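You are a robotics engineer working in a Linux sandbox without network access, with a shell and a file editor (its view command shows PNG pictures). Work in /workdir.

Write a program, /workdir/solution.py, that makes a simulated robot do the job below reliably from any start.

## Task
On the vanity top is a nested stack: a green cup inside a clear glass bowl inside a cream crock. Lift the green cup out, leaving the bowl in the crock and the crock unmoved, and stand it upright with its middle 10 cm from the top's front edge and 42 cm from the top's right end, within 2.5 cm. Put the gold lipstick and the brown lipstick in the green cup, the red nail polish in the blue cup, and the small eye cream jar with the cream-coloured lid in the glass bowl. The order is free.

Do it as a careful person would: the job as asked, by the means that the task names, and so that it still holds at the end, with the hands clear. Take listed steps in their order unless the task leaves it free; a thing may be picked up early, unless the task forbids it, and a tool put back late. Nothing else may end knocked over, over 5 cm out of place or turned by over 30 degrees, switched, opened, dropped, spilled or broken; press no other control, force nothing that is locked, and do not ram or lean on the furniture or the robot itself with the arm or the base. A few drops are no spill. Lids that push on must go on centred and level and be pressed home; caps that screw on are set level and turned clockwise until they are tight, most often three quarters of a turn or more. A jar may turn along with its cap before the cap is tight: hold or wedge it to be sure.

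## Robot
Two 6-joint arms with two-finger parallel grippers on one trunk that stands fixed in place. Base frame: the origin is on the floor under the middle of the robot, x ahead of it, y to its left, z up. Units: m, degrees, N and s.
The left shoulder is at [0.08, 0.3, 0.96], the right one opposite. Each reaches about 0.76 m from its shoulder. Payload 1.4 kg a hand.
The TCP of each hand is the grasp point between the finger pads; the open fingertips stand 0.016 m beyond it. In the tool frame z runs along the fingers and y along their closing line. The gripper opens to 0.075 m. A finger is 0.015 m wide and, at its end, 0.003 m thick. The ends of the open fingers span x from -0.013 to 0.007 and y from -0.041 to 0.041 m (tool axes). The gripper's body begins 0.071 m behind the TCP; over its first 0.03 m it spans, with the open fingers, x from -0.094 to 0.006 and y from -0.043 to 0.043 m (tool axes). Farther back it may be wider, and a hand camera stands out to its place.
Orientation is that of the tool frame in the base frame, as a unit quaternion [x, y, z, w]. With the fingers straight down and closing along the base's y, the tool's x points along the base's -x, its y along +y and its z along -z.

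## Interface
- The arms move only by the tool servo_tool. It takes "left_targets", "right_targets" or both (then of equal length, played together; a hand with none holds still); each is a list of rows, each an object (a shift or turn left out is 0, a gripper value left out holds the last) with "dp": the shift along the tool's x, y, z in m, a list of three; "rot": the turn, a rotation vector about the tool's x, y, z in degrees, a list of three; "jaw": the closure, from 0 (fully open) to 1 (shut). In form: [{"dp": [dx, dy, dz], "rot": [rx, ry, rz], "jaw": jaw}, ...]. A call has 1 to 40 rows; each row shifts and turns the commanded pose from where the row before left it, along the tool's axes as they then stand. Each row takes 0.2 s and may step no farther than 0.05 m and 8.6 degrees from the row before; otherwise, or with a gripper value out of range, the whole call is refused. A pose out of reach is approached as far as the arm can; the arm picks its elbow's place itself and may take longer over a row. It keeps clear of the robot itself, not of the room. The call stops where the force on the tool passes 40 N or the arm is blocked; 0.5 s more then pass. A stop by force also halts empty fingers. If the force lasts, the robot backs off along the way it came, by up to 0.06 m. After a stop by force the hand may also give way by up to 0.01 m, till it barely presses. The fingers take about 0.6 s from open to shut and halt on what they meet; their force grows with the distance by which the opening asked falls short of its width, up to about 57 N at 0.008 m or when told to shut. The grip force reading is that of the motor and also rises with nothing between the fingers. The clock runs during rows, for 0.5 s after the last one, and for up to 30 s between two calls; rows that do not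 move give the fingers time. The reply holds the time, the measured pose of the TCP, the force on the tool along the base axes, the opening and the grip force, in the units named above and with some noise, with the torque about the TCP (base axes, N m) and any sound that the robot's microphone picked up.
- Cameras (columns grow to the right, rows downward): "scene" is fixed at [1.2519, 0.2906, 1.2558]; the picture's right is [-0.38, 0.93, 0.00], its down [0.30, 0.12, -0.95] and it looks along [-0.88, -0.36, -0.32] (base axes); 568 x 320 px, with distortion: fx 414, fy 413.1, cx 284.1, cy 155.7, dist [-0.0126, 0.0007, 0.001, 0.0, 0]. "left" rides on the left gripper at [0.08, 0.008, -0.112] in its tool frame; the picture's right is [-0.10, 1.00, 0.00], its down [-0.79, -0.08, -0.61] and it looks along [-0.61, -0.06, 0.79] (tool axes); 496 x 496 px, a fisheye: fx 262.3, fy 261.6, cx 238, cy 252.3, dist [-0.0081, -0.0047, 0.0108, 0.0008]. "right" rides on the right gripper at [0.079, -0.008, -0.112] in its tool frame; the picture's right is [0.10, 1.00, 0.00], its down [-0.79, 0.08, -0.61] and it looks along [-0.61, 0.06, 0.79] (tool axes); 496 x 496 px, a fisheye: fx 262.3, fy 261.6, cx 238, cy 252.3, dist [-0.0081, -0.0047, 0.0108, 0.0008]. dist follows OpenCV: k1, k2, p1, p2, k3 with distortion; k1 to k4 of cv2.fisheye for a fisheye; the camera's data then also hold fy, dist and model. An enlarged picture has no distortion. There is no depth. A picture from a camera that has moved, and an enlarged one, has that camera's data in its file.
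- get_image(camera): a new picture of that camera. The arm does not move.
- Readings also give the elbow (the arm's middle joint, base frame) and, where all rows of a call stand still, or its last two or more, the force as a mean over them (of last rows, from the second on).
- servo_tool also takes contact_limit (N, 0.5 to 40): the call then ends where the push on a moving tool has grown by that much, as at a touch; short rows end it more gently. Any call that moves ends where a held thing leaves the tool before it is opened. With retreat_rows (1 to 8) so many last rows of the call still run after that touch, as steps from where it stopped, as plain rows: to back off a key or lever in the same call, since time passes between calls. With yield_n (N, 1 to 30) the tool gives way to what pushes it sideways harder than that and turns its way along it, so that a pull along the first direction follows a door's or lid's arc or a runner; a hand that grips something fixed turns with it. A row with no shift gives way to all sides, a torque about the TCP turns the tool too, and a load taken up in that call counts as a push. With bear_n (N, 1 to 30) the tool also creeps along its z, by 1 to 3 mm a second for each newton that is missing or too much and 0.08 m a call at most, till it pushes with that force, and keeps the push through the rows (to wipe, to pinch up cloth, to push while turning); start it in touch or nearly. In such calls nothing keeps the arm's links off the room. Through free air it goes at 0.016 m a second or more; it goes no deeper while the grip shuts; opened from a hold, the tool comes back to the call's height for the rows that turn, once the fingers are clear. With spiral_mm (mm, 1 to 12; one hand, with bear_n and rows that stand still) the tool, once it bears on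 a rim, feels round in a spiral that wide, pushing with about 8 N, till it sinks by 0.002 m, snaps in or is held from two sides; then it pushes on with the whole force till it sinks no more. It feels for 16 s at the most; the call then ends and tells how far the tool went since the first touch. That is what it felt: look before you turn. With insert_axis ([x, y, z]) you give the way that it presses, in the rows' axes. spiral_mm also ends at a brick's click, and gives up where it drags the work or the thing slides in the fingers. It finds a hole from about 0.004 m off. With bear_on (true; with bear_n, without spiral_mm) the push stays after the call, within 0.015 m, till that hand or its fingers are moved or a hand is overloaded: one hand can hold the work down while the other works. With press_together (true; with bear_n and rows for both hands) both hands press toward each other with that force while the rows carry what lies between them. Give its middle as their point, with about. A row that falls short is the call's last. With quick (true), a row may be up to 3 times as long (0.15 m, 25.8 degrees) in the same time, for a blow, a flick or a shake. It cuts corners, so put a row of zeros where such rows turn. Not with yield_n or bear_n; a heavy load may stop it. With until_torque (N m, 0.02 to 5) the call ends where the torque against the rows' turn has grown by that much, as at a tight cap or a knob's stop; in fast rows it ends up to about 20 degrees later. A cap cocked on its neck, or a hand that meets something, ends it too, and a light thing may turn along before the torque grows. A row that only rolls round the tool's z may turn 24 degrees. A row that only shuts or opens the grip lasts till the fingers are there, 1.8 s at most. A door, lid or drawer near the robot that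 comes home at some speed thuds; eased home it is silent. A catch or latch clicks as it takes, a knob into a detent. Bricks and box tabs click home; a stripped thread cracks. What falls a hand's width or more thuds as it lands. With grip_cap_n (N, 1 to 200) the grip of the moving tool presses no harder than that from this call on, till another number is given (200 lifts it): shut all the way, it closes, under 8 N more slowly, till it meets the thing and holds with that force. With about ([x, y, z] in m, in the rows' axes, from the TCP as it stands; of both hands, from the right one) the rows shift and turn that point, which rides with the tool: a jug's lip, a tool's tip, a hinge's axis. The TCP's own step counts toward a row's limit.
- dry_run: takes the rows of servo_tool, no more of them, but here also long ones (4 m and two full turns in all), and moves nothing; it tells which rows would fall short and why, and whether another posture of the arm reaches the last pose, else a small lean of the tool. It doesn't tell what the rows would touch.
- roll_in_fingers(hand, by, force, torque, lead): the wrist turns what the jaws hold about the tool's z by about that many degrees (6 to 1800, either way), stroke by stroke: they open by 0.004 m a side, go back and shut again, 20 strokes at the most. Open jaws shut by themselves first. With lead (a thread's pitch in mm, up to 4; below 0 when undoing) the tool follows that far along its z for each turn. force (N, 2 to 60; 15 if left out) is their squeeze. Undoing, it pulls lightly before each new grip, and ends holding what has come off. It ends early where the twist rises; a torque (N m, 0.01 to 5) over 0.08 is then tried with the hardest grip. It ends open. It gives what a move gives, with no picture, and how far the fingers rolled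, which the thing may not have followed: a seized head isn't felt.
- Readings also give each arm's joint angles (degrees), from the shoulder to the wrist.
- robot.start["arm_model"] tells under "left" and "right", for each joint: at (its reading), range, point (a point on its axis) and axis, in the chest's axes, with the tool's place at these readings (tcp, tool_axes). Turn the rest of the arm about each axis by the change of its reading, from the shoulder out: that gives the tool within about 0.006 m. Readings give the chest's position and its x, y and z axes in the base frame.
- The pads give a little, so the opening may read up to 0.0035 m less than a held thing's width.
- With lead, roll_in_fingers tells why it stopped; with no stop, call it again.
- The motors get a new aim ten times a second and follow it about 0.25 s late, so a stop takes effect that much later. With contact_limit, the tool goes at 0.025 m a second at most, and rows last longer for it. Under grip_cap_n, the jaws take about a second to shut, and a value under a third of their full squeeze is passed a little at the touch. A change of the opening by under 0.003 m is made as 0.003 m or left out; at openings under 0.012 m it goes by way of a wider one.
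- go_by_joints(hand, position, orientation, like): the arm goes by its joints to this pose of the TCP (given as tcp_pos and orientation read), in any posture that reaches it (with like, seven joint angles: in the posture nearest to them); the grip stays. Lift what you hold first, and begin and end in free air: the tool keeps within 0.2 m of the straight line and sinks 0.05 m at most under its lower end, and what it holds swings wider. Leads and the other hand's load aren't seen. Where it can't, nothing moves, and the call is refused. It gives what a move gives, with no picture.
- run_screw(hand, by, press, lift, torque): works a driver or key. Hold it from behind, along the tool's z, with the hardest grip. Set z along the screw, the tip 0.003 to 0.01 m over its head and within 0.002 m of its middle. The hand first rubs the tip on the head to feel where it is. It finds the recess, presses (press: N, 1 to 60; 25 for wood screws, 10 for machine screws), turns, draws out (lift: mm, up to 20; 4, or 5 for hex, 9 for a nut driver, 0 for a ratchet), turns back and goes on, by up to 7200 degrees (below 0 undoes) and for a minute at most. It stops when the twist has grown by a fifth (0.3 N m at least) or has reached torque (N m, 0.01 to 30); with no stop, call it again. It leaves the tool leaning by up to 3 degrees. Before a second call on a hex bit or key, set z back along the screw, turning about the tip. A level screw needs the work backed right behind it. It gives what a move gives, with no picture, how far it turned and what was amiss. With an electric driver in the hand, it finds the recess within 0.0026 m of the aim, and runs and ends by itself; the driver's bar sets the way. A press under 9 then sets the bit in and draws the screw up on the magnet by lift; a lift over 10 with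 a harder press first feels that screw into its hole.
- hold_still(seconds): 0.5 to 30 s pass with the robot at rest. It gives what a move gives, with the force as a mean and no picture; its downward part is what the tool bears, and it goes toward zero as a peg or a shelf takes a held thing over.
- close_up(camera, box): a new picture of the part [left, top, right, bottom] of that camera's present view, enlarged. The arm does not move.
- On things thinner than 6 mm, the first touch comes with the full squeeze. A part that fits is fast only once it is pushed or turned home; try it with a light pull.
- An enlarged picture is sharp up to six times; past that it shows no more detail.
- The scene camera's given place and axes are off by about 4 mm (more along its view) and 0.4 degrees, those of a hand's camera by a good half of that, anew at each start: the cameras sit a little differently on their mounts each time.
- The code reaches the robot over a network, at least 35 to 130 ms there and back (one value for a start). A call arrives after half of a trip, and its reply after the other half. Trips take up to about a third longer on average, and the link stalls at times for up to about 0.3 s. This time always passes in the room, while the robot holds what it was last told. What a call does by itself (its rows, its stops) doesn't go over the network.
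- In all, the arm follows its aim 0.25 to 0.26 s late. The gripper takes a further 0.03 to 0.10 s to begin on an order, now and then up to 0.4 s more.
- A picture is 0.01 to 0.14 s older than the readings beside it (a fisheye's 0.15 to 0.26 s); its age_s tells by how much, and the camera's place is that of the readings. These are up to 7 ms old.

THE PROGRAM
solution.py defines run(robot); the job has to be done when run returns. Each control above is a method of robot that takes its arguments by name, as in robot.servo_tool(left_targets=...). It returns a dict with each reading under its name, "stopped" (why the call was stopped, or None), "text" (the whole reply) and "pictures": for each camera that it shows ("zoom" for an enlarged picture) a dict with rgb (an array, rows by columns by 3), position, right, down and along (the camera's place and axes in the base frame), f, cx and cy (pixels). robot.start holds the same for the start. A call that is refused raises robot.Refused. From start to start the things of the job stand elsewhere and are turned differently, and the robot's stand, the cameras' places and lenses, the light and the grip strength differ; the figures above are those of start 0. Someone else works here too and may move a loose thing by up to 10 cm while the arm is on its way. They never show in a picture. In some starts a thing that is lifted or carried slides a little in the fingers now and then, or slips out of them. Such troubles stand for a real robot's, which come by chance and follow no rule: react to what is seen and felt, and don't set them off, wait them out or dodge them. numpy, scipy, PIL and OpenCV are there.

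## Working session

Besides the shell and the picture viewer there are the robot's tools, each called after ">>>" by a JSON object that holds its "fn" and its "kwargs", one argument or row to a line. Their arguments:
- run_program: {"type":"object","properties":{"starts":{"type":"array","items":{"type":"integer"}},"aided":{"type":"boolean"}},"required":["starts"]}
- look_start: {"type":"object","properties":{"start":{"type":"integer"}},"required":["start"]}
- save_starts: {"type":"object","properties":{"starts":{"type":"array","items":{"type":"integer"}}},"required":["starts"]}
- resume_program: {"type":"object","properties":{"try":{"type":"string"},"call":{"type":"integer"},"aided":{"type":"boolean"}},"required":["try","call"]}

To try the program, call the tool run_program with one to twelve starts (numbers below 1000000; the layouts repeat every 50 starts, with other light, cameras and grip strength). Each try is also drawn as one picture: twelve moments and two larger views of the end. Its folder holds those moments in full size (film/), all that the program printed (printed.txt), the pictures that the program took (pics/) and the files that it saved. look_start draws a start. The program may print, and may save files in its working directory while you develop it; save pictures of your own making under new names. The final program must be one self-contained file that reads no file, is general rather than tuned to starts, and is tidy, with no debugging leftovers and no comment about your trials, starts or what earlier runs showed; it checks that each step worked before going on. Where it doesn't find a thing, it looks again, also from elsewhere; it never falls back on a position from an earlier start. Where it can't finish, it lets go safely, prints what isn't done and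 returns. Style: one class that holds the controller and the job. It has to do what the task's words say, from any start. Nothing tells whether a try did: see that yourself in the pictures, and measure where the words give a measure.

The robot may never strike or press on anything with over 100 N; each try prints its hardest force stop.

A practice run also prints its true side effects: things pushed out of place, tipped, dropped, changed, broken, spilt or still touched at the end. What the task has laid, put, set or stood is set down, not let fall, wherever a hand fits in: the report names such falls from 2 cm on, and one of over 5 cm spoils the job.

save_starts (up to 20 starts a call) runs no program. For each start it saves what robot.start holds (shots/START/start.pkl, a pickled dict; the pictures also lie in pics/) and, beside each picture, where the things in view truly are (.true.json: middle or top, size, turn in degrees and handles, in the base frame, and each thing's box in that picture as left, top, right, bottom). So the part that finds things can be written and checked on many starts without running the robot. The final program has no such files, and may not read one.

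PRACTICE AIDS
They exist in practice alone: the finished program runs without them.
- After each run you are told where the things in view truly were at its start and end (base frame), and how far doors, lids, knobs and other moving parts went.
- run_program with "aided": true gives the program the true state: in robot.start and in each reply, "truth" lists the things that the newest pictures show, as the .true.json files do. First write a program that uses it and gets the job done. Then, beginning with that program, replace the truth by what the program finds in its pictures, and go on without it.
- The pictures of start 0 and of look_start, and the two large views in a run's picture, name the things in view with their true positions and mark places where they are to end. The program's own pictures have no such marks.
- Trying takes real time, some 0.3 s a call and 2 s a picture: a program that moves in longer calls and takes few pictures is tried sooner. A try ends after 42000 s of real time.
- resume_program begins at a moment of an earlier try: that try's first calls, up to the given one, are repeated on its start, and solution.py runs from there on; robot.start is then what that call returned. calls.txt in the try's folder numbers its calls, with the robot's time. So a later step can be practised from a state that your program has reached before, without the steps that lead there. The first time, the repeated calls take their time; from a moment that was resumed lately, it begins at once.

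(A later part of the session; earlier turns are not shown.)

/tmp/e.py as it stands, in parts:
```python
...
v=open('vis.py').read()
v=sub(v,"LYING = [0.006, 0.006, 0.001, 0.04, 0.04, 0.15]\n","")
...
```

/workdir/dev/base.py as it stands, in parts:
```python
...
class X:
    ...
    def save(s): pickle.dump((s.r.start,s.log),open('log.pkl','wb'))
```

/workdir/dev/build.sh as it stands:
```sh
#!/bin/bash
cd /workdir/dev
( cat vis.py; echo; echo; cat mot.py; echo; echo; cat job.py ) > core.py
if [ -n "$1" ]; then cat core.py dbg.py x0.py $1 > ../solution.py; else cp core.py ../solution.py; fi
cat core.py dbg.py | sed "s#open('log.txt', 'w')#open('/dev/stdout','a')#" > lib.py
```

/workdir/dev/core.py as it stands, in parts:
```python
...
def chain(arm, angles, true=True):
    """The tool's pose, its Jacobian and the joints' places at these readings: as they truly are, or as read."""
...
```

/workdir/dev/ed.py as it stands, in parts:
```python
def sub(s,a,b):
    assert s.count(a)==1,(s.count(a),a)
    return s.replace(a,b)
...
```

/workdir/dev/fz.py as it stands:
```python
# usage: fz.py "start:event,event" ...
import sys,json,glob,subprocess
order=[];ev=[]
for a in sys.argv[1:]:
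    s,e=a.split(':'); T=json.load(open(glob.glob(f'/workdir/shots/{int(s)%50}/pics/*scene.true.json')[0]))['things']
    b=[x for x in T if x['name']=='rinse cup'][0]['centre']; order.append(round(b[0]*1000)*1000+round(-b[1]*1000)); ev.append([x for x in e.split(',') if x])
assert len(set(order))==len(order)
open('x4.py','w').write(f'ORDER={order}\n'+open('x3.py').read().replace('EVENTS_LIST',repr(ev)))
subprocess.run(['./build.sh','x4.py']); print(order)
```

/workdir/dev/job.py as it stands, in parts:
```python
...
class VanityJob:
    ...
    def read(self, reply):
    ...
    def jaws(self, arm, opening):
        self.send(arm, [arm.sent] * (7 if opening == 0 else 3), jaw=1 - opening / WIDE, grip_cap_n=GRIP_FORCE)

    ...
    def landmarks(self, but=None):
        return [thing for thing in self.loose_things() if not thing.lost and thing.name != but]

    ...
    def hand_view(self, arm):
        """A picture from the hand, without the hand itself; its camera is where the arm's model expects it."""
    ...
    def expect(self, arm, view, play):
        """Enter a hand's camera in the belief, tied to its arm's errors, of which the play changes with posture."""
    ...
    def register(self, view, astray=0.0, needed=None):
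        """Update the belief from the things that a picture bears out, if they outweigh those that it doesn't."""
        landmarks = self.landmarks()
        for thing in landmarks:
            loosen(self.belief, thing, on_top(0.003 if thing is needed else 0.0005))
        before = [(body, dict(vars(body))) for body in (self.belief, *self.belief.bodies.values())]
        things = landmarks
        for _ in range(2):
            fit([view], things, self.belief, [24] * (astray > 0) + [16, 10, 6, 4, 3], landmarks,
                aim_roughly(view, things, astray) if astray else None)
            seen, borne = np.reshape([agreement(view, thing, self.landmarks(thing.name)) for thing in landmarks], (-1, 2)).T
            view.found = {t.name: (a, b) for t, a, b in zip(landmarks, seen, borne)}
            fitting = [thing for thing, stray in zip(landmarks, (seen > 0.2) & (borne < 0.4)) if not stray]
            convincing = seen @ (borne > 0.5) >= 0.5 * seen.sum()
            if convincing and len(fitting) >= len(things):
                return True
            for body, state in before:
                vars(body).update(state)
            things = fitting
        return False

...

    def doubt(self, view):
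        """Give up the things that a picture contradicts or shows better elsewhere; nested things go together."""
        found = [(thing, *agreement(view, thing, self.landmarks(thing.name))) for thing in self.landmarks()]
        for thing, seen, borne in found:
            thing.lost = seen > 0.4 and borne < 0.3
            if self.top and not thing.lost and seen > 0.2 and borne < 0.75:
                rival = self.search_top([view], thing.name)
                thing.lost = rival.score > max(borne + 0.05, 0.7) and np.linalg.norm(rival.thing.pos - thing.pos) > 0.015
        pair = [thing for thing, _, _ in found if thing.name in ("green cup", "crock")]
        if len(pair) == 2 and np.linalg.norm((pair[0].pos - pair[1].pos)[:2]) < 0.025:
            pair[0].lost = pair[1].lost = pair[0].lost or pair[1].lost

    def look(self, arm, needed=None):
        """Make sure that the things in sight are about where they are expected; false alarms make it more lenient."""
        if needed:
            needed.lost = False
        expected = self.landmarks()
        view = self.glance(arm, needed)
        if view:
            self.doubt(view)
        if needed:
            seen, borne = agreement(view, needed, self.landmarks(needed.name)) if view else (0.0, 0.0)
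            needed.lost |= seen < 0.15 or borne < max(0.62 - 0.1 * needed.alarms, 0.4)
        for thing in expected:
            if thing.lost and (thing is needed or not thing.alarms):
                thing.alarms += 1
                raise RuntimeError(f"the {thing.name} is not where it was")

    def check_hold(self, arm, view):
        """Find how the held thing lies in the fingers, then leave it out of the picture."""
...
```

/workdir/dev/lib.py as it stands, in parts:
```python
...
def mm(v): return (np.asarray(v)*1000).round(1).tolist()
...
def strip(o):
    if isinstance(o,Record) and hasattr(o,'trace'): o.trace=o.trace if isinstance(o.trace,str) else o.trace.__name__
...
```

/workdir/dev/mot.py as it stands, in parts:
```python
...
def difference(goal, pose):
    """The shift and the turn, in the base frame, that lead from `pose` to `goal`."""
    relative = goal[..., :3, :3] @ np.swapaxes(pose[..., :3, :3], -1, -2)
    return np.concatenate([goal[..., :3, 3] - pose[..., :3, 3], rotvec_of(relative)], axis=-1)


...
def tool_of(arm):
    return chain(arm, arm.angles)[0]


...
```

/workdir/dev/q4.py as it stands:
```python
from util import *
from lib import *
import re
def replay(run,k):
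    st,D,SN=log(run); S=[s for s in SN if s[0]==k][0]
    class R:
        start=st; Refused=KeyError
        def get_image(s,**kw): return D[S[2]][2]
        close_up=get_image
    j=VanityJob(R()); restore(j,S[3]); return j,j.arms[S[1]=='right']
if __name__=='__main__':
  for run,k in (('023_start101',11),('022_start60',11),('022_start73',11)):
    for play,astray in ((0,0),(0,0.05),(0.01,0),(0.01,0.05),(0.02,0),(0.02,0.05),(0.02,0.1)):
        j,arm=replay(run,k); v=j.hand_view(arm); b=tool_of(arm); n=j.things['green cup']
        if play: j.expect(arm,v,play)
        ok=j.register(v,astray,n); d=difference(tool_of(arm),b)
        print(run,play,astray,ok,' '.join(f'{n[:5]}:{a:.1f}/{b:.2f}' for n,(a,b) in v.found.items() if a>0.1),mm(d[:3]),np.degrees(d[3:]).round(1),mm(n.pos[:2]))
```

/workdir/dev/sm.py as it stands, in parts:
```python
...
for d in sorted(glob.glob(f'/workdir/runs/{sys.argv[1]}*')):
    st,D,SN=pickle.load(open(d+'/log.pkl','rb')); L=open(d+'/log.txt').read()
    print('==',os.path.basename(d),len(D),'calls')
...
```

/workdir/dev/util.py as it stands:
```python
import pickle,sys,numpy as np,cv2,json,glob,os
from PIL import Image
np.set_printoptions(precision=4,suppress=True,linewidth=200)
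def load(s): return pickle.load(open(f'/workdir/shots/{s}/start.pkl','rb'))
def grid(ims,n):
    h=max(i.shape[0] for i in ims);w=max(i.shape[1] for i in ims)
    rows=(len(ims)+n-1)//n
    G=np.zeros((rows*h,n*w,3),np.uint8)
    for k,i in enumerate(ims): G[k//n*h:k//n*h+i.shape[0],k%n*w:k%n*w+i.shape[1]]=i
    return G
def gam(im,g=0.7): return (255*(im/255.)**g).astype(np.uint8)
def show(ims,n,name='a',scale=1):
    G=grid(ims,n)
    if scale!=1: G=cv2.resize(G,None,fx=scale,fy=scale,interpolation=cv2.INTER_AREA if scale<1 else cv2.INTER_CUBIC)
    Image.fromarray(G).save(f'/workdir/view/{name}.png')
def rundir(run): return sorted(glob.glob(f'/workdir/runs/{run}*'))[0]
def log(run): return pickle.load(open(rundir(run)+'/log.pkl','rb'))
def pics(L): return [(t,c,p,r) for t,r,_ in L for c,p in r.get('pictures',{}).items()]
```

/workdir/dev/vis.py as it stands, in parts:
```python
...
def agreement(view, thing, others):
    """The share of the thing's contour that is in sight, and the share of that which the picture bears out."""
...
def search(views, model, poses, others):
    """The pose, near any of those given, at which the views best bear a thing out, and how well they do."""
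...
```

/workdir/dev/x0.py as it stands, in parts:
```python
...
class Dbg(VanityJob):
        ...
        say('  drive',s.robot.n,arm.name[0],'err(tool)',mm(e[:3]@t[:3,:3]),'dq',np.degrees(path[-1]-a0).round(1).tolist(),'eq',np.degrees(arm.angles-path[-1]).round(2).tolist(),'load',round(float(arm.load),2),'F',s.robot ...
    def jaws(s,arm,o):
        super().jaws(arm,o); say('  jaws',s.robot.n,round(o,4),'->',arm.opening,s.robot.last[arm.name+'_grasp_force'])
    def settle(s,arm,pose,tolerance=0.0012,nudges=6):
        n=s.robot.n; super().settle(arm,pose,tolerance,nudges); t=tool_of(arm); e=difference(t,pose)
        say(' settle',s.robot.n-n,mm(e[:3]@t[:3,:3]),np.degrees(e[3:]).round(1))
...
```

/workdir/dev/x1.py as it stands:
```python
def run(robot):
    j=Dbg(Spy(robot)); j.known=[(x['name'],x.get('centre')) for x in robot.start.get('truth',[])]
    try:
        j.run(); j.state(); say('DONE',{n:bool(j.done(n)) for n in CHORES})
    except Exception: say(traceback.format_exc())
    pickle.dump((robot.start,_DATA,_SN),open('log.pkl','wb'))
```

```bash
cd /workdir/dev; cat ed.py; cp job.py job_v023.py; cp vis.py vis_v023.py; cp mot.py mot_v023.py
python - <<'E'
s=open('job.py').read()
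old=s[s.index("            convincing = seen @ (borne > 0.5)"):s.index("    def doubt(self, view):")]
new='''            convincing = seen @ (borne > 0.5) >= 0.5 * seen.sum() and (not needed or self.shows(view, needed))
            if convincing and len(fitting) >= len(things):
                return True
            for body, state in before:
                vars(body).update(state)
            things = fitting
        return False

    def shows(self, view, thing):
        """Whether a picture bears a thing out well enough to act on; false alarms make the test more lenient."""
        seen, borne = agreement(view, thing, self.landmarks(thing.name))
        return seen > 0.15 and borne > max(0.62 - 0.1 * thing.alarms, 0.4)

    def glance(self, arm, needed=None):
        """A picture from the hand at close quarters, or None if it doesn't fit what is known."""
        view = self.hand_view(arm)
        if arm.held:
            self.check_hold(arm, view)
        for astray in (0.0, 0.05, 0.1) if needed else (0.0,):
            if astray > 0.05:
                self.expect(arm, view, 0.02)
            if self.register(view, astray, needed):
                return view
        return None

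'''
s=s.replace(old,new)
old=s[s.index("    def look(self, arm, needed=None):"):s.index("        for thing in expected:")]
new='''    def look(self, arm, needed=None):
        """Make sure that the things in sight, above all the one that is needed, are about where they are expected."""
        if needed:
            needed.lost = False
        expected = self.landmarks()
        view = self.glance(arm, needed)
        if view:
            self.doubt(view)
        elif needed:
            needed.lost = True
'''
s=s.replace(old,new)
open('job.py','w').write(s)
E
./build.sh x1.py
cat > q5.py <<'E'
from q4 import *
import re
for d in sorted(glob.glob('/workdir/runs/02[23]_*')):
    run=os.path.basename(d)
    for l in open(d+'/log.txt'):
        m=re.match(r"look (\d+) call \d+ (left|right) (ROUGH)? ?(ok|FAIL) (.*)\('([a-z ]+)', \[",l)
        if not m or m[3]: continue
        b=re.search(m[6][:5]+r':([\d.]+)/([\d.]+)',m[5])
        if m[4]=='ok' and b and float(b[2])>0.66: continue
        try: j,arm=replay(run,int(m[1]))
        except Exception as e: print(run,m[1],'x',e); continue
        for t in j.things.values(): t.alarms=0
        n=j.things[m[6]]; n.lost=False; b=tool_of(arm); v=j.glance(arm,n); dd=difference(tool_of(arm),b)
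        print(run,l.strip()[:120]); print('    ->',v and ' '.join(f'{n[:5]}:{a:.1f}/{b:.2f}' for n,(a,b) in v.found.items() if a>0.1),mm(dd[:3]),np.degrees(dd[3:]).round(1))
E
python q5.py
```

```text
def sub(s,a,b):
    assert s.count(a)==1,(s.count(a),a)
    return s.replace(a,b)
def between(s,a,b,new):
    assert s.count(a)==1,(s.count(a),a)
    i=s.index(a); j=s.index(b,i+1) if b else len(s)
    return s[:i]+new+s[j:]
022_start60 look 11 call 41 left  FAIL crock:1.0/0.44 green:0.4/0.06 blue :0.2/0.49 gold :0.2/0.03 jar:0.3/0.84 ('green cup', [704.9
    -> crock:0.9/0.86 green:0.3/0.81 blue :0.3/0.96 gold :0.2/1.00 jar:0.4/0.89 [-2.7, -3.8, -16.6] [ 0.1  0.6 -0.3]
022_start60 look 14 call 47 left  FAIL crock:1.0/0.41 green:0.5/0.74 blue :0.4/0.55 jar:0.3/0.28 ('green cup', [704.2, -26.6]) jump 
    -> crock:1.0/0.81 green:0.5/0.95 blue :0.4/0.80 jar:0.3/0.26 [-1.0, -0.0, -11.2] [0.1 0.6 0.4]
022_start73 look 5 call 17 right  ok crock:0.2/0.65 blue :1.0/0.62 gold :0.5/1.00 brown:0.8/0.88 nail :0.7/0.66 jar:0.4/0.94 ('nail 
    -> crock:0.2/0.65 blue :1.0/0.62 gold :0.5/1.00 brown:0.8/0.88 nail :0.7/0.66 jar:0.4/0.94 [3.1, -0.2, 1.5] [1.3 0.4 0.1]
022_start73 look 21 call 71 left  ok crock:0.5/0.83 green:0.7/0.06 blue :0.4/0.68 ('green cup', [646.2, -106.7]) jump [-1.7, -0.4, -
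    -> None [0.6, -0.5, 2.4] [ 0.  -0.5 -0.2]
023_start101 look 11 call 44 left  ok crock:0.8/0.57 green:0.5/0.44 blue :0.1/0.57 jar:0.2/0.22 ('green cup', [672.6, -65.7]) jump [-
    -> crock:1.0/0.93 green:0.5/0.97 blue :0.2/0.72 jar:0.2/0.88 [0.6, -2.1, -10.9] [ 0.1  0.5 -0.9]
023_start101 look 17 call 66 left  ok crock:1.0/0.94 green:0.4/0.07 blue :0.6/0.94 gold :0.1/0.62 jar:0.3/0.48 ('green cup', [676.5, 
    -> None [-1.7, -1.4, -1.1] [ 0.1  0.3 -0.2]
023_start101 look 20 call 74 left  ok crock:1.0/0.94 green:0.4/0.09 blue :0.6/0.96 jar:0.2/0.46 ('green cup', [676.5, -64.1]) jump [-
    -> None [-1.6, -1.4, -2.2] [ 0.1  0.4 -0.2]
023_start101 look 23 call 82 left  ok crock:1.0/0.93 green:0.4/0.05 blue :0.6/0.89 jar:0.3/0.96 ('green cup', [676.2, -64.4]) jump [-
    -> None [-1.3, -0.7, -1.5] [ 0.1  0.3 -0.2]
023_start101 look 26 call 90 left  ok crock:1.0/0.96 green:0.4/0.08 blue :0.6/0.89 jar:0.2/0.96 ('green cup', [676.7, -65.0]) jump [-
    -> None [-1.1, -0.8, -2.0] [ 0.1  0.3 -0.1]
023_start101 look 29 call 98 left  ok crock:1.0/0.92 green:0.4/0.08 blue :0.6/0.97 jar:0.3/0.98 ('green cup', [676.9, -64.8]) jump [-
    -> None [-0.9, -0.6, -2.5] [ 0.1  0.3 -0.1]
023_start101 look 31 call 104 left  ok crock:0.9/0.94 green:0.3/0.08 blue :0.1/0.97 jar:0.3/0.95 ('green cup', [683.7, -68.0]) jump [
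    -> None [-0.6, -0.3, -2.3] [ 0.2  0.3 -0.1]
023_start102 look 12 call 42 right  ok crock:0.8/0.91 green:0.4/0.66 gold :0.3/1.00 jar:0.2/0.99 ('green cup', [594.9, -148.5]) jump 
    -> crock:0.8/0.91 green:0.4/0.66 gold :0.3/1.00 jar:0.2/0.99 [0.3, -0.4, -1.2] [-0.   0.1 -0.1]
023_start60 look 15 call 58 left  FAIL crock:0.8/0.35 green:0.5/0.12 blue :0.4/0.44 jar:0.2/0.19 ('green cup', [704.3, -28.0]) jump 
    -> crock:1.0/0.90 green:0.4/1.00 blue :0.4/0.82 jar:0.2/0.37 [-1.4, -3.4, -14.7] [ 0.5  0.5 -0.5]
023_start73 look 5 call 17 right  ok crock:0.1/0.64 blue :0.8/0.67 gold :0.5/1.00 brown:0.8/0.91 nail :0.7/0.63 jar:0.4/0.91 ('nail 
    -> crock:0.1/0.64 blue :0.8/0.67 gold :0.5/1.00 brown:0.8/0.91 nail :0.7/0.63 jar:0.4/0.91 [3.0, -6.3, -1.2] [ 1.1  0.5 -0.2]
```

```bash
cd /workdir/dev; cat > q6.py <<'E'
from q4 import *
import re
rows=[]
for d in sorted(glob.glob('/workdir/runs/02[23]_*')):
    run=os.path.basename(d); st,D,SN=log(run)
    L={int(m[1]):(m[2],m[3],eval(m[4])) for l in open(d+'/log.txt') for m in [re.match(r"look (\d+) call \d+ (left|right) .*?(ok|FAIL).*jump (\[.*\])",l)] if m}
    cnt={'left':0,'right':0}
    for k,name,n,S in SN:
        if name=='scene' or k not in L: continue
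        arm=S['arms'][name=='right']; cnt[name]+=1
        if L[k][1]!='ok' or cnt[name]<2: continue
        if np.linalg.norm(arm.angles-arm.seen_at)<0.3: continue
        def lev(a):
            t,J,jo=chain(arm,a); return np.linalg.norm((t[:3,3]-arm.points[1])[:2]),np.linalg.norm((jo[2]-arm.points[1])[:2]),np.linalg.norm((jo[3]-arm.points[1])[:2])
        rows.append((cnt[name],arm.held is not None,*lev(arm.angles),*lev(arm.seen_at),*L[k][2]))
R=np.array(rows,float)
np.save('q6.npy',R)
for c in (2,3,4):
    r=R[(R[:,0]==c) if c<4 else R[:,0]>=4]; print(c,len(r),r[:,-3:].mean(0),r[:,-3:].std(0))
A=np.c_[R[:,4]-R[:,7],R[:,1],np.ones(len(R))]
print(np.linalg.lstsq(A,R[:,-1],rcond=None)[0], (R[:,-1]-A@np.linalg.lstsq(A,R[:,-1],rcond=None)[0]).std(),R[:,-1].std())
r=R[R[:,0]==2]
print(r[np.argsort(r[:,4])].round(2))
E
python q6.py
```

```text
2 30 [ 0.62   -0.8533 -2.2967] [2.3638 2.9245 3.4485]
3 3 [ 2.3667 -1.0333 -1.1667] [1.4197 2.1297 2.0072]
4 285 [-0.1242  0.2109  0.3691] [1.2213 2.1285 2.8016]
[-27.2847   0.9975  -0.4467] 2.498501322760137 2.9692537949074094
[[ 2.    0.    0.28  0.01  0.24  0.43  0.1   0.31  0.3  -3.5   2.4 ]
 [ 2.    0.    0.32  0.03  0.29  0.44  0.11  0.32  3.5  -2.7   2.9 ]
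 [ 2.    0.    0.32  0.04  0.29  0.44  0.11  0.32  0.1  -2.   -0.2 ]
 [ 2.    0.    0.32  0.04  0.29  0.45  0.11  0.31 -3.1  -3.8   0.3 ]
 [ 2.    0.    0.33  0.04  0.3   0.45  0.11  0.32 -0.2  -4.1  -0.7 ]
 [ 2.    0.    0.33  0.05  0.3   0.45  0.12  0.33  2.5  -1.8   1.7 ]
 [ 2.    0.    0.41  0.05  0.3   0.45  0.11  0.32  3.3   2.    1.3 ]
 [ 2.    0.    0.41  0.05  0.3   0.45  0.11  0.32  3.4   1.8   1.5 ]
 [ 2.    0.    0.33  0.05  0.3   0.45  0.12  0.33  2.5  -0.8  -0.9 ]
 [ 2.    0.    0.33  0.05  0.3   0.46  0.12  0.33 -2.5  -5.4  -1.  ]
 [ 2.    0.    0.41  0.05  0.3   0.44  0.11  0.32 -0.6  -1.5  -2.  ]
 [ 2.    0.    0.41  0.05  0.3   0.44  0.11  0.32 -0.5  -1.2  -2.4 ]
 [ 2.    0.    0.5   0.1   0.34  0.58  0.17  0.41 -3.7   3.6   1.9 ]
 [ 2.    0.    0.49  0.1   0.35  0.58  0.18  0.42 -4.5   4.9  -1.4 ]
 [ 2.    0.    0.5   0.1   0.35  0.58  0.18  0.41  0.6   0.1  -3.2 ]
 [ 2.    0.    0.38  0.1   0.35  0.45  0.11  0.32  0.1  -6.7  -2.3 ]
 [ 2.    0.    0.38  0.1   0.35  0.45  0.12  0.33  2.9  -6.3  -1.2 ]
 [ 2.    0.    0.38  0.1   0.35  0.45  0.12  0.33  3.   -0.3   1.5 ]
 [ 2.    0.    0.39  0.1   0.36  0.45  0.12  0.33  3.1  -0.6   0.6 ]
 [ 2.    0.    0.58  0.15  0.4   0.52  0.12  0.37 -2.3  -2.5  -3.9 ]
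 [ 2.    0.    0.59  0.16  0.4   0.52  0.12  0.37  1.8   2.3  -1.8 ]
 [ 2.    0.    0.58  0.16  0.4   0.51  0.12  0.36  0.3   4.1  -6.9 ]
 [ 2.    0.    0.59  0.16  0.41  0.46  0.11  0.36 -0.1   0.2  -5.3 ]
 [ 2.    0.    0.64  0.2   0.45  0.54  0.08  0.33 -0.2   0.8  -6.4 ]
 [ 2.    0.    0.64  0.2   0.45  0.54  0.08  0.33  0.2   0.3  -6.7 ]
 [ 2.    0.    0.65  0.2   0.45  0.49  0.1   0.35 -1.7  -0.9  -5.  ]
 [ 2.    0.    0.64  0.2   0.45  0.59  0.19  0.43  3.3  -1.7  -7.5 ]
 [ 2.    0.    0.65  0.2   0.45  0.49  0.11  0.36  0.8  -2.1  -8.3 ]
 [ 2.    0.    0.65  0.21  0.46  0.5   0.11  0.36  5.5   4.1  -7.7 ]
 [ 2.    0.    0.66  0.21  0.46  0.49  0.11  0.36  0.8  -1.9  -8.2 ]]
```

```bash
cd /workdir/dev; cat x3.py; grep -v "^  drive\|^ settle\|^  jaws" ../runs/023_start101/log.txt | sed -n 20,50p | cut -c1-260
```

```text
EVENTS=EVENTS_LIST
class Spy2(Spy):
    drop=None
    def servo_tool(s,**kw):
        f=Spy.__getattr__(s,'servo_tool')
        if s.drop is not None and 'grip_cap_n' not in kw:
            s.drop[0]-=1
            if s.drop[0]<0:
                k=[k for k in kw if k.endswith('targets')][0]; n=max(1,int(len(kw[k])*s.drop[1])); s.drop=None
                f(**{k:kw[k][:n]}); w=s.last[k.split('_')[0]+'_width']
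                f(**{k:[{'jaw':max(0,1-(w+0.006)/WIDE)},{},{}]}); r=dict(f(**{k:[{'jaw':1.0}]+[{}]*6}))
                say('EVENT dropped at call',s.n); r['stopped']='the held thing left the tool'; return r
        return f(**kw)
class Fuzz(Dbg):
    def fake_move(s,name):
        t=s.things[name]; group=[t]+([s.things['crock']] if name=='green cup' and not s.done(name) and t.pos[2]>TOP_Z+0.005 else [])
        rad=max(g.radius for g in group)
        for _ in range(500):
            a=s.rng.uniform(0,6.28); d=s.rng.uniform(0.025,0.1)*np.array([np.cos(a),np.sin(a),0]); p=t.pos+d; loc=(p-s.top.pos)@s.top.rot
            if not(rad+0.01<loc[0]<0.27 and rad+0.01<loc[1]<0.45): continue
            if all(np.linalg.norm((p-o.pos)[:2])>rad+o.radius+0.025 for o in s.loose_things() if not any(o is g for g in group)): break
        else: return
        for g in group: g.pos=g.pos+d
        say('EVENT believed',name,'shifted by',mm(d))
    def take(s,e):
        if e in s.events: s.events.remove(e); return True
    def carry(s,t):
        global GOAL
        if s.take('move '+t.name): s.fake_move(t.name)
        if t.name=='green cup' and any(e.startswith('cup') for e in s.events) and not hasattr(s,'true_goal'):
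            s.true_goal=GOAL; GOAL=GOAL+[s.rng.uniform(-0.03,0.03),-s.rng.uniform(0.03,0.06),0]; say('EVENT false goal',GOAL)
        super().carry(t)
    def pick(s,plan):
        global GOAL
        n=plan.thing.name
        super().pick(plan)
        if s.take('drop '+n): s.robot.drop=[0,s.rng.uniform(0.05,0.6)]
        if s.take('vessel '+n): s.fake_move(CHORES[n])
        if s.take('cup '+n):
            GOAL=s.true_goal; s.things['green cup'].pos=s.top.pos+s.top.rot@GOAL; say('EVENT cup believed at the true goal')
def run(robot):
    j=Fuzz(Spy2(robot)); j.known=[(x['name'],x.get('centre')) for x in robot.start.get('truth',[])]
    seed=int(robot.start['pictures']['scene']['rgb'].astype(np.int64).sum()); j.rng=np.random.default_rng(seed)
    blue=[x for x in robot.start['truth'] if x['name']=='rinse cup'][0]
    j.events=list(EVENTS[ORDER.index(round(blue['centre'][0]*1000)*1000+round(-blue['centre'][1]*1000))%len(EVENTS)]); say('EVENTS',j.events)
    try:
        j.run(); j.state(); say('DONE',{n:bool(j.done(n)) for n in CHORES})
    except Exception: say(traceback.format_exc())
    pickle.dump((robot.start,_DATA,_SN),open('log.pkl','wb'))
   truth [('nail poli', [0.517, -0.177, 0.993], 13)]
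 way 8.1 [ 0.    7.   12.    0.01  0.  ]
look 9 call 32 right  ok crock:0.4/0.74 green:0.2/0.69 blue :0.4/0.94 gold :0.6/1.00 brown:1.0/1.00 jar:0.6/0.96 ('blue cup', [519.2, -186.9]) jump [-0.9, 0.3, 0.6]
   hold 0.8368219965634816 pad [2.2, 61.4] pitch 4.8 y -1.2 centre [519.7, -189.7, 944.0] w 0.0152
   truth [('nail poli', [0.516, -0.187, 0.95], 1)]
look 10 call 40 right  ok crock:0.8/0.89 green:0.6/0.93 blue :1.0/0.93 gold :0.3/1.00 brown:1.0/0.68 jar:0.5/1.00  jump [2.5, -2.1, -0.3]
   truth [('nail poli', [0.511, -0.185, 0.882], 0), ('rinse cup', [0.518, -0.184, 0.908], 0)]
  within nail polish [-1.6, 0.1, 4.0] [1.6, -11.7, 69.0]
MAP {'crock': [672.2, -66.3], 'green': [671.9, -65.5], 'blue ': [515.7, -187.7], 'nail ': [517.1, -186.3], 'gold ': [600.7, 93.5], 'brown': [478.4, -28.7], 'jar': [557.8, 21.8]} goal [698.6, 150.3]
PLAN green cup left 14.1 [66.     0.077  0.     0.    10.   ] 0.6 [ 0.     0.     0.    -0.003  0.   ] 1.1 s
look 11 call 44 left  ok crock:0.8/0.57 green:0.5/0.44 blue :0.1/0.57 jar:0.2/0.22 ('green cup', [672.6, -65.7]) jump [-1.7, -0.9, -5.0]
MISHAP pick call 44 the green cup is not where it was
look 12 call 47 left  ok crock:1.0/0.64 blue :1.0/0.95 gold :0.4/1.00 brown:0.9/0.80 jar:0.5/0.79  jump [3.7, 1.2, 1.4]
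DOUBT ['crock']
account 1 [('crock', [671.1, -62.4, 860.0], 0, None, [0.84, 0.86]), ('green cup', [670.9, -63.4, 872.0], 0, None, [0.62, 0.96])] missing [] 0.4 s
MAP {'crock': [671.1, -62.4], 'green': [670.9, -63.4], 'blue ': [515.0, -184.9], 'nail ': [513.4, -185.9], 'gold ': [599.9, 94.5], 'brown': [477.2, -27.4], 'jar': [556.3, 22.8]} goal [698.2, 151.7]
PLAN green cup left 12.3 [70.     0.077  0.     0.    10.   ] 1.0 [ 0.     0.     0.    -0.003  0.   ] 1.1 s
look 13 call 50 left  ok crock:1.0/0.90 green:0.4/1.00 blue :0.7/0.94 gold :0.1/0.08 jar:0.3/0.43 ('green cup', [671.7, -66.4]) jump [0.3, 1.4, -7.6]
look 14 call 52 left  ok crock:1.0/0.95 green:0.4/0.96 blue :0.5/0.87 ('green cup', [672.5, -66.9]) jump [0.0, -0.0, -3.1]
   !! 56 stopped in row 8 (left hand): the held thing left the tool; the commanded pose is now the measured one ['time: 144.1', 'stopped in row 8 (left hand): the held thing left the tool; the commanded pose is now the measured one']
MISHAP pick call 56 the left arm stopped: stopped in row 8 (left hand): the held thing left the tool; the commanded pose is now the measured one
look 15 call 61 left  ok crock:1.0/0.75 blue :1.0/0.92 gold :0.4/1.00 brown:1.0/0.69 jar:0.5/0.94  jump [2.2, 1.5, 2.3]
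   truth [('tumbler', [0.674, -0.062, 0.933], 11)]
DOUBT ['crock']
account 1 [('crock', [671.0, -62.9, 860.0], 0, None, [1.0, 0.77])] missing ['green cup'] 0.6 s
look 16 call 63 scene  ok crock:1.0/0.90 blue :0.9/0.91 gold :0.7/0.98 brown:1.0/1.00 jar:0.4/1.00 
DOUBT ['crock']
account 2 [('crock', [671.4, -63.6, 860.0], 0, None, [1.67, 0.91]), ('green cup', [676.4, -63.9, 872.0], 0, None, [1.18, 0.36])] missing [] 0.4 s
MAP {'crock': [671.4, -63.6], 'green': [676.4, -63.9], 'blue ': [516.4, -183.6], 'nail ': [514.8, -183.5], 'gold ': [600.7, 93.4], 'brown': [478.2, -28.0], 'jar': [557.1, 21.7]} goal [699.2, 151.4]
PLAN green cup left 15.6 [70.     0.077 -0.     0.    10.   ] 1.0 [ 0.     0.     0.    -0.003  0.   ] 1.1 s
look 17 call 66 left  ok crock:1.0/0.94 green:0.4/0.07 blue :0.6/0.94 gold :0.1/0.62 jar:0.3/0.48 ('green cup', [676.5, -64.0]) jump [-0.4, 1.2, -5.5]
```

```bash
cd /workdir/dev; python - <<'E'
from ed import *
s=open('x3.py').read()
s=sub(s,"    def take(s,e):","""    def jaws(s,arm,o):
        super().jaws(arm,o)
        if o==0 and s.take('slip '+s.now): s.robot.drop=[0,0.99] if s.rng.uniform()<0.5 else [1,s.rng.uniform(0.1,0.7)]
    def take(s,e):""")
s=sub(s,"        n=plan.thing.name\n","        n=s.now=plan.thing.name\n")
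open('x3.py','w').write(s)
E
grep -A6 "call 52 left" ../runs/023_start101/log.txt | cut -c1-220; python fz.py "105:slip green cup" "106:slip green cup" "107:slip green cup" "110:slip green cup" "123:slip green cup" "113:slip green cup"
```

```text
look 14 call 52 left  ok crock:1.0/0.95 green:0.4/0.96 blue :0.5/0.87 ('green cup', [672.5, -66.9]) jump [0.0, -0.0, -3.1]
 settle 0 [1.6, 0.9, -1.3] [ 0.   0.2 -0.1]
  drive 53 l err(tool) [0.8, 0.5, -0.3] dq [1.2, 8.6, -14.4, 5.4, 1.2, 0.5] eq [-0.08, 0.15, -0.32, 0.42, -0.13, -0.05] load 0.0 F [-6.9, 3.9, -0.2]
 settle 0 [0.8, 0.5, -0.3] [ 0.1  0.2 -0.1]
  jaws 54 0.0 -> 0.0706 21.6
  drive 55 l err(tool) [29.6, 2.4, 4.1] dq [-0.3, -4.5, 3.7, -4.5, -1.3, 2.0] eq [-0.14, 1.17, 1.19, 1.62, 0.67, -0.66] load 2.86 F [7.0, -3.1, -4.1]
   !! 56 stopped in row 8 (left hand): the held thing left the tool; the commanded pose is now the measured one ['time: 144.1', 'stopped in row 8 (left hand): the held thing left the tool; the commanded pose is now the m
[446240, 472222, 516191, 571141, 505150, 523175]
```

>>> {"fn": "run_program", "kwargs": {
  "starts": [105,106,107,110,123,113],
  "aided": true
}}

```text
start 105: the program ran to its end; ended at 390 s after 152 calls; force stops 0; side effects: none; picture: runs/024_start105/film.png
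truly, at the start (base frame, m): tumbler middle [0.601, -0.134, 0.92], turned -135.0 degrees; right vanity top top [0.608, -0.099, 0.86], turned -135.0 degrees; eye cream jar middle [0.488, -0.049, 0.878], turned -135.0 degrees; lipstick middle [0.53, 0.021, 0.893], turned -135.0 degrees; nail polish bottle middle [0.354, -0.156, 0.878], turned -135.0 degrees; rinse cup middle [0.446, -0.24, 0.908], turned -73.0 degrees; lipstick middle [0.41, -0.099, 0.893], turned -135.0 degrees; nail polish cap middle [0.354, -0.156, 0.913], turned -135.0 degrees; lipstick cap middle [0.41, -0.099, 0.91], turned -135.0 degrees; lipstick cap middle [0.53, 0.021, 0.91], turned -135.0 degrees; eye cream jar lid middle [0.488, -0.049, 0.893], turned -135.0 degrees; right vanity drawer middle [0.532, -0.14, 0.705], slid to 0.0 (shut 0.0, open 0.328); salt crock middle [0.601, -0.134, 0.898], turned -135.0 degrees; right tip-out tray middle [0.698, 0.242, 0.717], turned to -0.0 degrees (shut 0.0, open 40.0)
truly, at the end (base frame, m): tumbler middle [0.628, 0.083, 0.908], turned -91.0 degrees; right vanity top top [0.608, -0.099, 0.86], turned -135.0 degrees; eye cream jar middle [0.603, -0.135, 0.9], turned -164.0 degrees; glass blending bowl middle [0.601, -0.135, 0.891], turned -135.0 degrees; rinse cup middle [0.446, -0.24, 0.908], turned -73.0 degrees; nail polish cap middle [0.446, -0.24, 0.917], turned -152.0 degrees; eye cream jar lid middle [0.603, -0.134, 0.915], turned -164.0 degrees; salt crock middle [0.601, -0.134, 0.898], turned -135.0 degrees; room spray button middle [0.748, -0.355, 1.114], slid to -0.0 (shut 0.0, open 0.003); room spray middle [0.748, -0.355, 0.981], turned -175.0 degrees; lipstick cap middle [0.611, 0.096, 0.953], turned -118.0 degrees; detangler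 spray button middle [0.785, -0.293, 1.108], slid to -0.0 (shut 0.0, open 0.006)
truly, parts that move: right vanity drawer slides from 0 (shut) to 328 (open) mm: 0 at the start, 0 to 0 on the way, 0 at the end; right tip-out tray turns from 0 (shut) to 40 (open) degrees: -0 at the start, -0 to -0 on the way, -0 at the end; room spray button slides from 0 (shut) to 3 (open) mm: -0 at the start, -0 to -0 on the way, -0 at the end; detangler spray button slides from 0 (shut) to 6 (open) mm: -0 at the start, -0 to -0 on the way, -0 at the end; curl mist spray button slides from 0 (shut) to 6 (open) mm: -0 at the start, -0 to -0 on the way, -0 at the end
Mishap: the right arm stopped: the held thing left the tool.

start 106: the program ran to its end; ended at 347 s after 149 calls; force stops 0; side effects: none; picture: runs/024_start106/film.png
truly, at the start (base frame, m): tumbler middle [0.601, -0.134, 0.92], turned -135.0 degrees; right vanity top top [0.608, -0.099, 0.86], turned -135.0 degrees; eye cream jar middle [0.488, -0.049, 0.878], turned -135.0 degrees; glass blending bowl middle [0.601, -0.134, 0.892], turned -135.0 degrees; lipstick middle [0.53, 0.021, 0.893], turned -135.0 degrees; nail polish bottle middle [0.354, -0.156, 0.878], turned -135.0 degrees; rinse cup middle [0.472, -0.222, 0.908], turned 41.0 degrees; lipstick middle [0.41, -0.099, 0.893], turned -135.0 degrees; nail polish cap middle [0.354, -0.156, 0.913], turned -135.0 degrees; lipstick cap middle [0.41, -0.099, 0.91], turned -135.0 degrees; lipstick cap middle [0.53, 0.021, 0.91], turned -135.0 degrees; eye cream jar lid middle [0.488, -0.049, 0.893], turned -135.0 degrees; right vanity drawer middle [0.532, -0.14, 0.705], slid to 0.0 (shut 0.0, open 0.328); salt crock middle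 [0.601, -0.134, 0.898], turned -135.0 degrees; right tip-out tray middle [0.698, 0.242, 0.717], turned to -0.0 degrees (shut 0.0, open 40.0)
truly, at the end (base frame, m): tumbler middle [0.626, 0.08, 0.908], turned -92.0 degrees; right vanity top top [0.608, -0.099, 0.86], turned -135.0 degrees; eye cream jar middle [0.591, -0.14, 0.898], turned -163.0 degrees; glass blending bowl middle [0.601, -0.134, 0.891], turned -135.0 degrees; lipstick middle [0.614, 0.074, 0.923], turned -133.0 degrees; rinse cup middle [0.473, -0.223, 0.908], turned 41.0 degrees; lipstick middle [0.631, 0.088, 0.923], turned -101.0 degrees; eye cream jar lid middle [0.581, -0.144, 0.908], turned -163.0 degrees; salt crock middle [0.601, -0.134, 0.898], turned -135.0 degrees; room spray button middle [0.748, -0.355, 1.114], slid to -0.0 (shut 0.0, open 0.003); room spray middle [0.748, -0.355, 0.981], turned -175.0 degrees; lipstick cap middle [0.626, 0.093, 0.938], turned -101.0 degrees; lipstick cap middle [0.613, 0.069, 0.939], turned -133.0 degrees
truly, parts that move: right vanity drawer slides from 0 (shut) to 328 (open) mm: 0 at the start, 0 to 0 on the way, 0 at the end; right tip-out tray turns from 0 (shut) to 40 (open) degrees: -0 at the start, -0 to -0 on the way, -0 at the end; room spray button slides from 0 (shut) to 3 (open) mm: -0 at the start, -0 to -0 on the way, -0 at the end; detangler spray button slides from 0 (shut) to 6 (open) mm: -0 at the start, -0 to -0 on the way, -0 at the end; curl mist spray button slides from 0 (shut) to 6 (open) mm: -0 at the start, -0 to -0 on the way, -0 at the end
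Mishap: the right arm stopped: the held thing left the tool.
Mishap: the green cup is not where it was.

start 107: the program ran to its end; ended at 392 s after 164 calls; force stops 0; side effects: none; picture: runs/024_start107/film.png
truly, at the start (base frame, m): tumbler middle [0.636, -0.099, 0.92], turned -135.0 degrees; right vanity top top [0.643, -0.064, 0.86], turned -135.0 degrees; eye cream jar middle [0.523, -0.014, 0.878], turned -135.0 degrees; lipstick middle [0.566, 0.057, 0.893], turned -135.0 degrees; nail polish bottle middle [0.389, -0.12, 0.878], turned -135.0 degrees; rinse cup middle [0.516, -0.191, 0.908], turned -97.0 degrees; lipstick middle [0.445, -0.064, 0.893], turned -135.0 degrees; nail polish cap middle [0.389, -0.12, 0.913], turned -135.0 degrees; lipstick cap middle [0.445, -0.064, 0.91], turned -135.0 degrees; lipstick cap middle [0.566, 0.057, 0.91], turned -135.0 degrees; salt crock middle [0.636, -0.099, 0.898], turned -135.0 degrees; eye cream jar lid middle [0.523, -0.014, 0.893], turned -135.0 degrees; right vanity drawer middle [0.568, -0.105, 0.705], slid to 0.0 (shut 0.0, open 0.328); right tip-out tray middle [0.734, 0.277, 0.717], turned to -0.0 degrees (shut 0.0, open 40.0); room spray middle [0.783, -0.32, 0.981], turned -175.0 degrees; detangler spray middle [0.82, -0.257, 0.974], turned -110.0 degrees
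truly, at the end (base frame, m): tumbler middle [0.663, 0.116, 0.908], turned -100.0 degrees; right vanity top top [0.643, -0.064, 0.86], turned -135.0 degrees; eye cream jar middle [0.637, -0.099, 0.897], turned -159.0 degrees; glass blending bowl middle [0.636, -0.099, 0.892], turned -135.0 degrees; rinse cup middle [0.519, -0.191, 0.908], turned -97.0 degrees; lipstick middle [0.66, 0.106, 0.924], turned -108.0 degrees; lipstick cap middle [0.645, 0.124, 0.942], turned -131.0 degrees; eye cream jar lid middle [0.641, -0.1, 0.911], turned -159.0 degrees; lipstick cap middle [0.654, 0.103, 0.939], turned -108.0 degrees; salt crock middle [0.636, -0.099, 0.898], turned -135.0 degrees; room spray button middle [0.783, -0.32, 1.114], slid to -0.0 (shut 0.0, open 0.003)
truly, parts that move: right vanity drawer slides from 0 (shut) to 328 (open) mm: 0 at the start, 0 to 0 on the way, 0 at the end; right tip-out tray turns from 0 (shut) to 40 (open) degrees: -0 at the start, -0 to -0 on the way, -0 at the end; room spray button slides from 0 (shut) to 3 (open) mm: -0 at the start, -0 to -0 on the way, -0 at the end; detangler spray button slides from 0 (shut) to 6 (open) mm: -0 at the start, -0 to -0 on the way, -0 at the end; curl mist spray button slides from 0 (shut) to 6 (open) mm: -0 at the start, -0 to -0 on the way, -0 at the end
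Mishap: the left arm stopped: the held thing left the tool.

start 110: the program ran to its end; ended at 422 s after 173 calls; force stops 0; side effects: none; picture: runs/024_start110/film.png
truly, at the start (base frame, m): tumbler middle [0.707, -0.028, 0.92], turned -135.0 degrees; right vanity top top [0.714, 0.007, 0.86], turned -135.0 degrees; eye cream jar middle [0.594, 0.057, 0.878], turned -135.0 degrees; glass blending bowl middle [0.707, -0.028, 0.892], turned -135.0 degrees; lipstick middle [0.636, 0.127, 0.893], turned -135.0 degrees; nail polish bottle middle [0.46, -0.049, 0.878], turned -135.0 degrees; rinse cup middle [0.571, -0.141, 0.908], turned -171.0 degrees; lipstick middle [0.516, 0.007, 0.893], turned -135.0 degrees; nail polish cap middle [0.46, -0.05, 0.913], turned -135.0 degrees; lipstick cap middle [0.636, 0.127, 0.91], turned -135.0 degrees; eye cream jar lid middle [0.594, 0.057, 0.893], turned -135.0 degrees; lipstick cap middle [0.516, 0.007, 0.91], turned -135.0 degrees; right vanity drawer middle [0.638, -0.034, 0.705], slid to 0.0 (shut 0.0, open 0.328); salt crock middle [0.707, -0.028, 0.898], turned -135.0 degrees; right tip-out tray middle [0.805, 0.348, 0.717], turned to -0.0 degrees (shut 0.0, open 40.0)
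truly, at the end (base frame, m): tumbler middle [0.736, 0.187, 0.908], turned -94.0 degrees; right vanity top top [0.714, 0.007, 0.86], turned -135.0 degrees; eye cream jar middle [0.703, -0.027, 0.901], turned -161.0 degrees; glass blending bowl middle [0.707, -0.028, 0.891], turned -135.0 degrees; rinse cup middle [0.57, -0.141, 0.908], turned -170.0 degrees; lipstick middle [0.753, 0.195, 0.926], turned -111.0 degrees; folded bath towel middle [0.461, -0.815, 1.064], turned -136.0 degrees; folded bath towel middle [0.457, -0.81, 1.161], turned -133.0 degrees
truly, parts that move: right vanity drawer slides from 0 (shut) to 328 (open) mm: 0 at the start, 0 to 0 on the way, 0 at the end; right tip-out tray turns from 0 (shut) to 40 (open) degrees: -0 at the start, -0 to -0 on the way, -0 at the end; room spray button slides from 0 (shut) to 3 (open) mm: -0 at the start, -0 to -0 on the way, -0 at the end; detangler spray button slides from 0 (shut) to 6 (open) mm: -0 at the start, -0 to -0 on the way, -0 at the end; curl mist spray button slides from 0 (shut) to 6 (open) mm: -0 at the start, -0 to -0 on the way, -0 at the end
Mishap: something is in the way of the left hand.
Mishap: the left arm stopped: the held thing left the tool.

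start 123: the program ran to its end; ended at 399 s after 161 calls; force stops 0; side effects: none; picture: runs/024_start123/film.png
truly, at the start (base frame, m): tumbler middle [0.672, -0.064, 0.92], turned -135.0 degrees; right vanity top top [0.679, -0.028, 0.86], turned -135.0 degrees; eye cream jar middle [0.559, 0.021, 0.878], turned -135.0 degrees; glass blending bowl middle [0.672, -0.064, 0.892], turned -135.0 degrees; lipstick middle [0.601, 0.092, 0.893], turned -135.0 degrees; nail polish bottle middle [0.424, -0.085, 0.878], turned -135.0 degrees; rinse cup middle [0.505, -0.15, 0.908], turned 88.0 degrees; lipstick middle [0.481, -0.028, 0.893], turned -135.0 degrees; nail polish cap middle [0.424, -0.085, 0.913], turned -135.0 degrees; lipstick cap middle [0.481, -0.028, 0.91], turned -135.0 degrees; lipstick cap middle [0.601, 0.092, 0.91], turned -135.0 degrees; eye cream jar lid middle [0.559, 0.021, 0.893], turned -135.0 degrees; right vanity drawer middle [0.603, -0.069, 0.705], slid to 0.0 (shut 0.0, open 0.328); salt crock middle [0.672, -0.064, 0.898], turned -135.0 degrees; right tip-out tray middle [0.769, 0.313, 0.717], turned to -0.0 degrees (shut 0.0, open 40.0); room spray middle [0.819, -0.284, 0.981], turned -175.0 degrees
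truly, at the end (base frame, m): tumbler middle [0.7, 0.152, 0.908], turned -127.0 degrees; right vanity top top [0.679, -0.028, 0.86], turned -135.0 degrees; eye cream jar middle [0.67, -0.064, 0.899], turned -161.0 degrees; glass blending bowl middle [0.672, -0.064, 0.891], turned -135.0 degrees; rinse cup middle [0.498, -0.15, 0.908], turned 87.0 degrees; lipstick cap middle [0.682, 0.15, 0.942], turned -95.0 degrees
truly, parts that move: right vanity drawer slides from 0 (shut) to 328 (open) mm: 0 at the start, 0 to 0 on the way, 0 at the end; right tip-out tray turns from 0 (shut) to 40 (open) degrees: -0 at the start, -0 to -0 on the way, -0 at the end; room spray button slides from 0 (shut) to 3 (open) mm: -0 at the start, -0 to -0 on the way, -0 at the end; detangler spray button slides from 0 (shut) to 6 (open) mm: -0 at the start, -0 to -0 on the way, -0 at the end; curl mist spray button slides from 0 (shut) to 6 (open) mm: -0 at the start, -0 to -0 on the way, -0 at the end
Mishap: the left arm stopped: the held thing left the tool.

start 113: the program ran to its end; ended at 391 s after 159 calls; force stops 0; side effects: none; picture: runs/024_start113/film.png
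truly, at the start (base frame, m): tumbler middle [0.672, -0.064, 0.92], turned -135.0 degrees; right vanity top top [0.679, -0.028, 0.86], turned -135.0 degrees; eye cream jar middle [0.559, 0.021, 0.878], turned -135.0 degrees; glass blending bowl middle [0.672, -0.064, 0.892], turned -135.0 degrees; lipstick middle [0.601, 0.092, 0.893], turned -135.0 degrees; nail polish bottle middle [0.424, -0.085, 0.878], turned -135.0 degrees; rinse cup middle [0.523, -0.175, 0.908], turned -92.0 degrees; lipstick middle [0.481, -0.028, 0.893], turned -135.0 degrees; nail polish cap middle [0.424, -0.085, 0.913], turned -135.0 degrees; lipstick cap middle [0.481, -0.028, 0.91], turned -135.0 degrees; lipstick cap middle [0.601, 0.092, 0.91], turned -135.0 degrees; eye cream jar lid middle [0.559, 0.021, 0.893], turned -135.0 degrees; right vanity drawer middle [0.603, -0.069, 0.705], slid to 0.0 (shut 0.0, open 0.328); salt crock middle [0.672, -0.064, 0.898], turned -135.0 degrees; right tip-out tray middle [0.769, 0.313, 0.717], turned to -0.0 degrees (shut 0.0, open 40.0); room spray middle [0.819, -0.284, 0.981], turned -175.0 degrees
truly, at the end (base frame, m): tumbler middle [0.699, 0.151, 0.908], turned -129.0 degrees; right vanity top top [0.679, -0.028, 0.86], turned -135.0 degrees; eye cream jar middle [0.671, -0.064, 0.901], turned -164.0 degrees; glass blending bowl middle [0.671, -0.064, 0.891], turned -135.0 degrees; rinse cup middle [0.521, -0.175, 0.908], turned -92.0 degrees; lipstick cap middle [0.681, 0.147, 0.942], turned -127.0 degrees; lipstick cap middle [0.697, 0.166, 0.941], turned -86.0 degrees
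truly, parts that move: right vanity drawer slides from 0 (shut) to 328 (open) mm: 0 at the start, 0 to 0 on the way, 0 at the end; right tip-out tray turns from 0 (shut) to 40 (open) degrees: -0 at the start, -0 to -0 on the way, -0 at the end; room spray button slides from 0 (shut) to 3 (open) mm: -0 at the start, -0 to -0 on the way, -0 at the end; curl mist spray button slides from 0 (shut) to 6 (open) mm: -0 at the start, -0 to -0 on the way, -0 at the end; detangler spray button slides from 0 (shut) to 6 (open) mm: -0 at the start, -0 to -0 on the way, -0 at the end
Mishap: the left arm stopped: the held thing left the tool.
```

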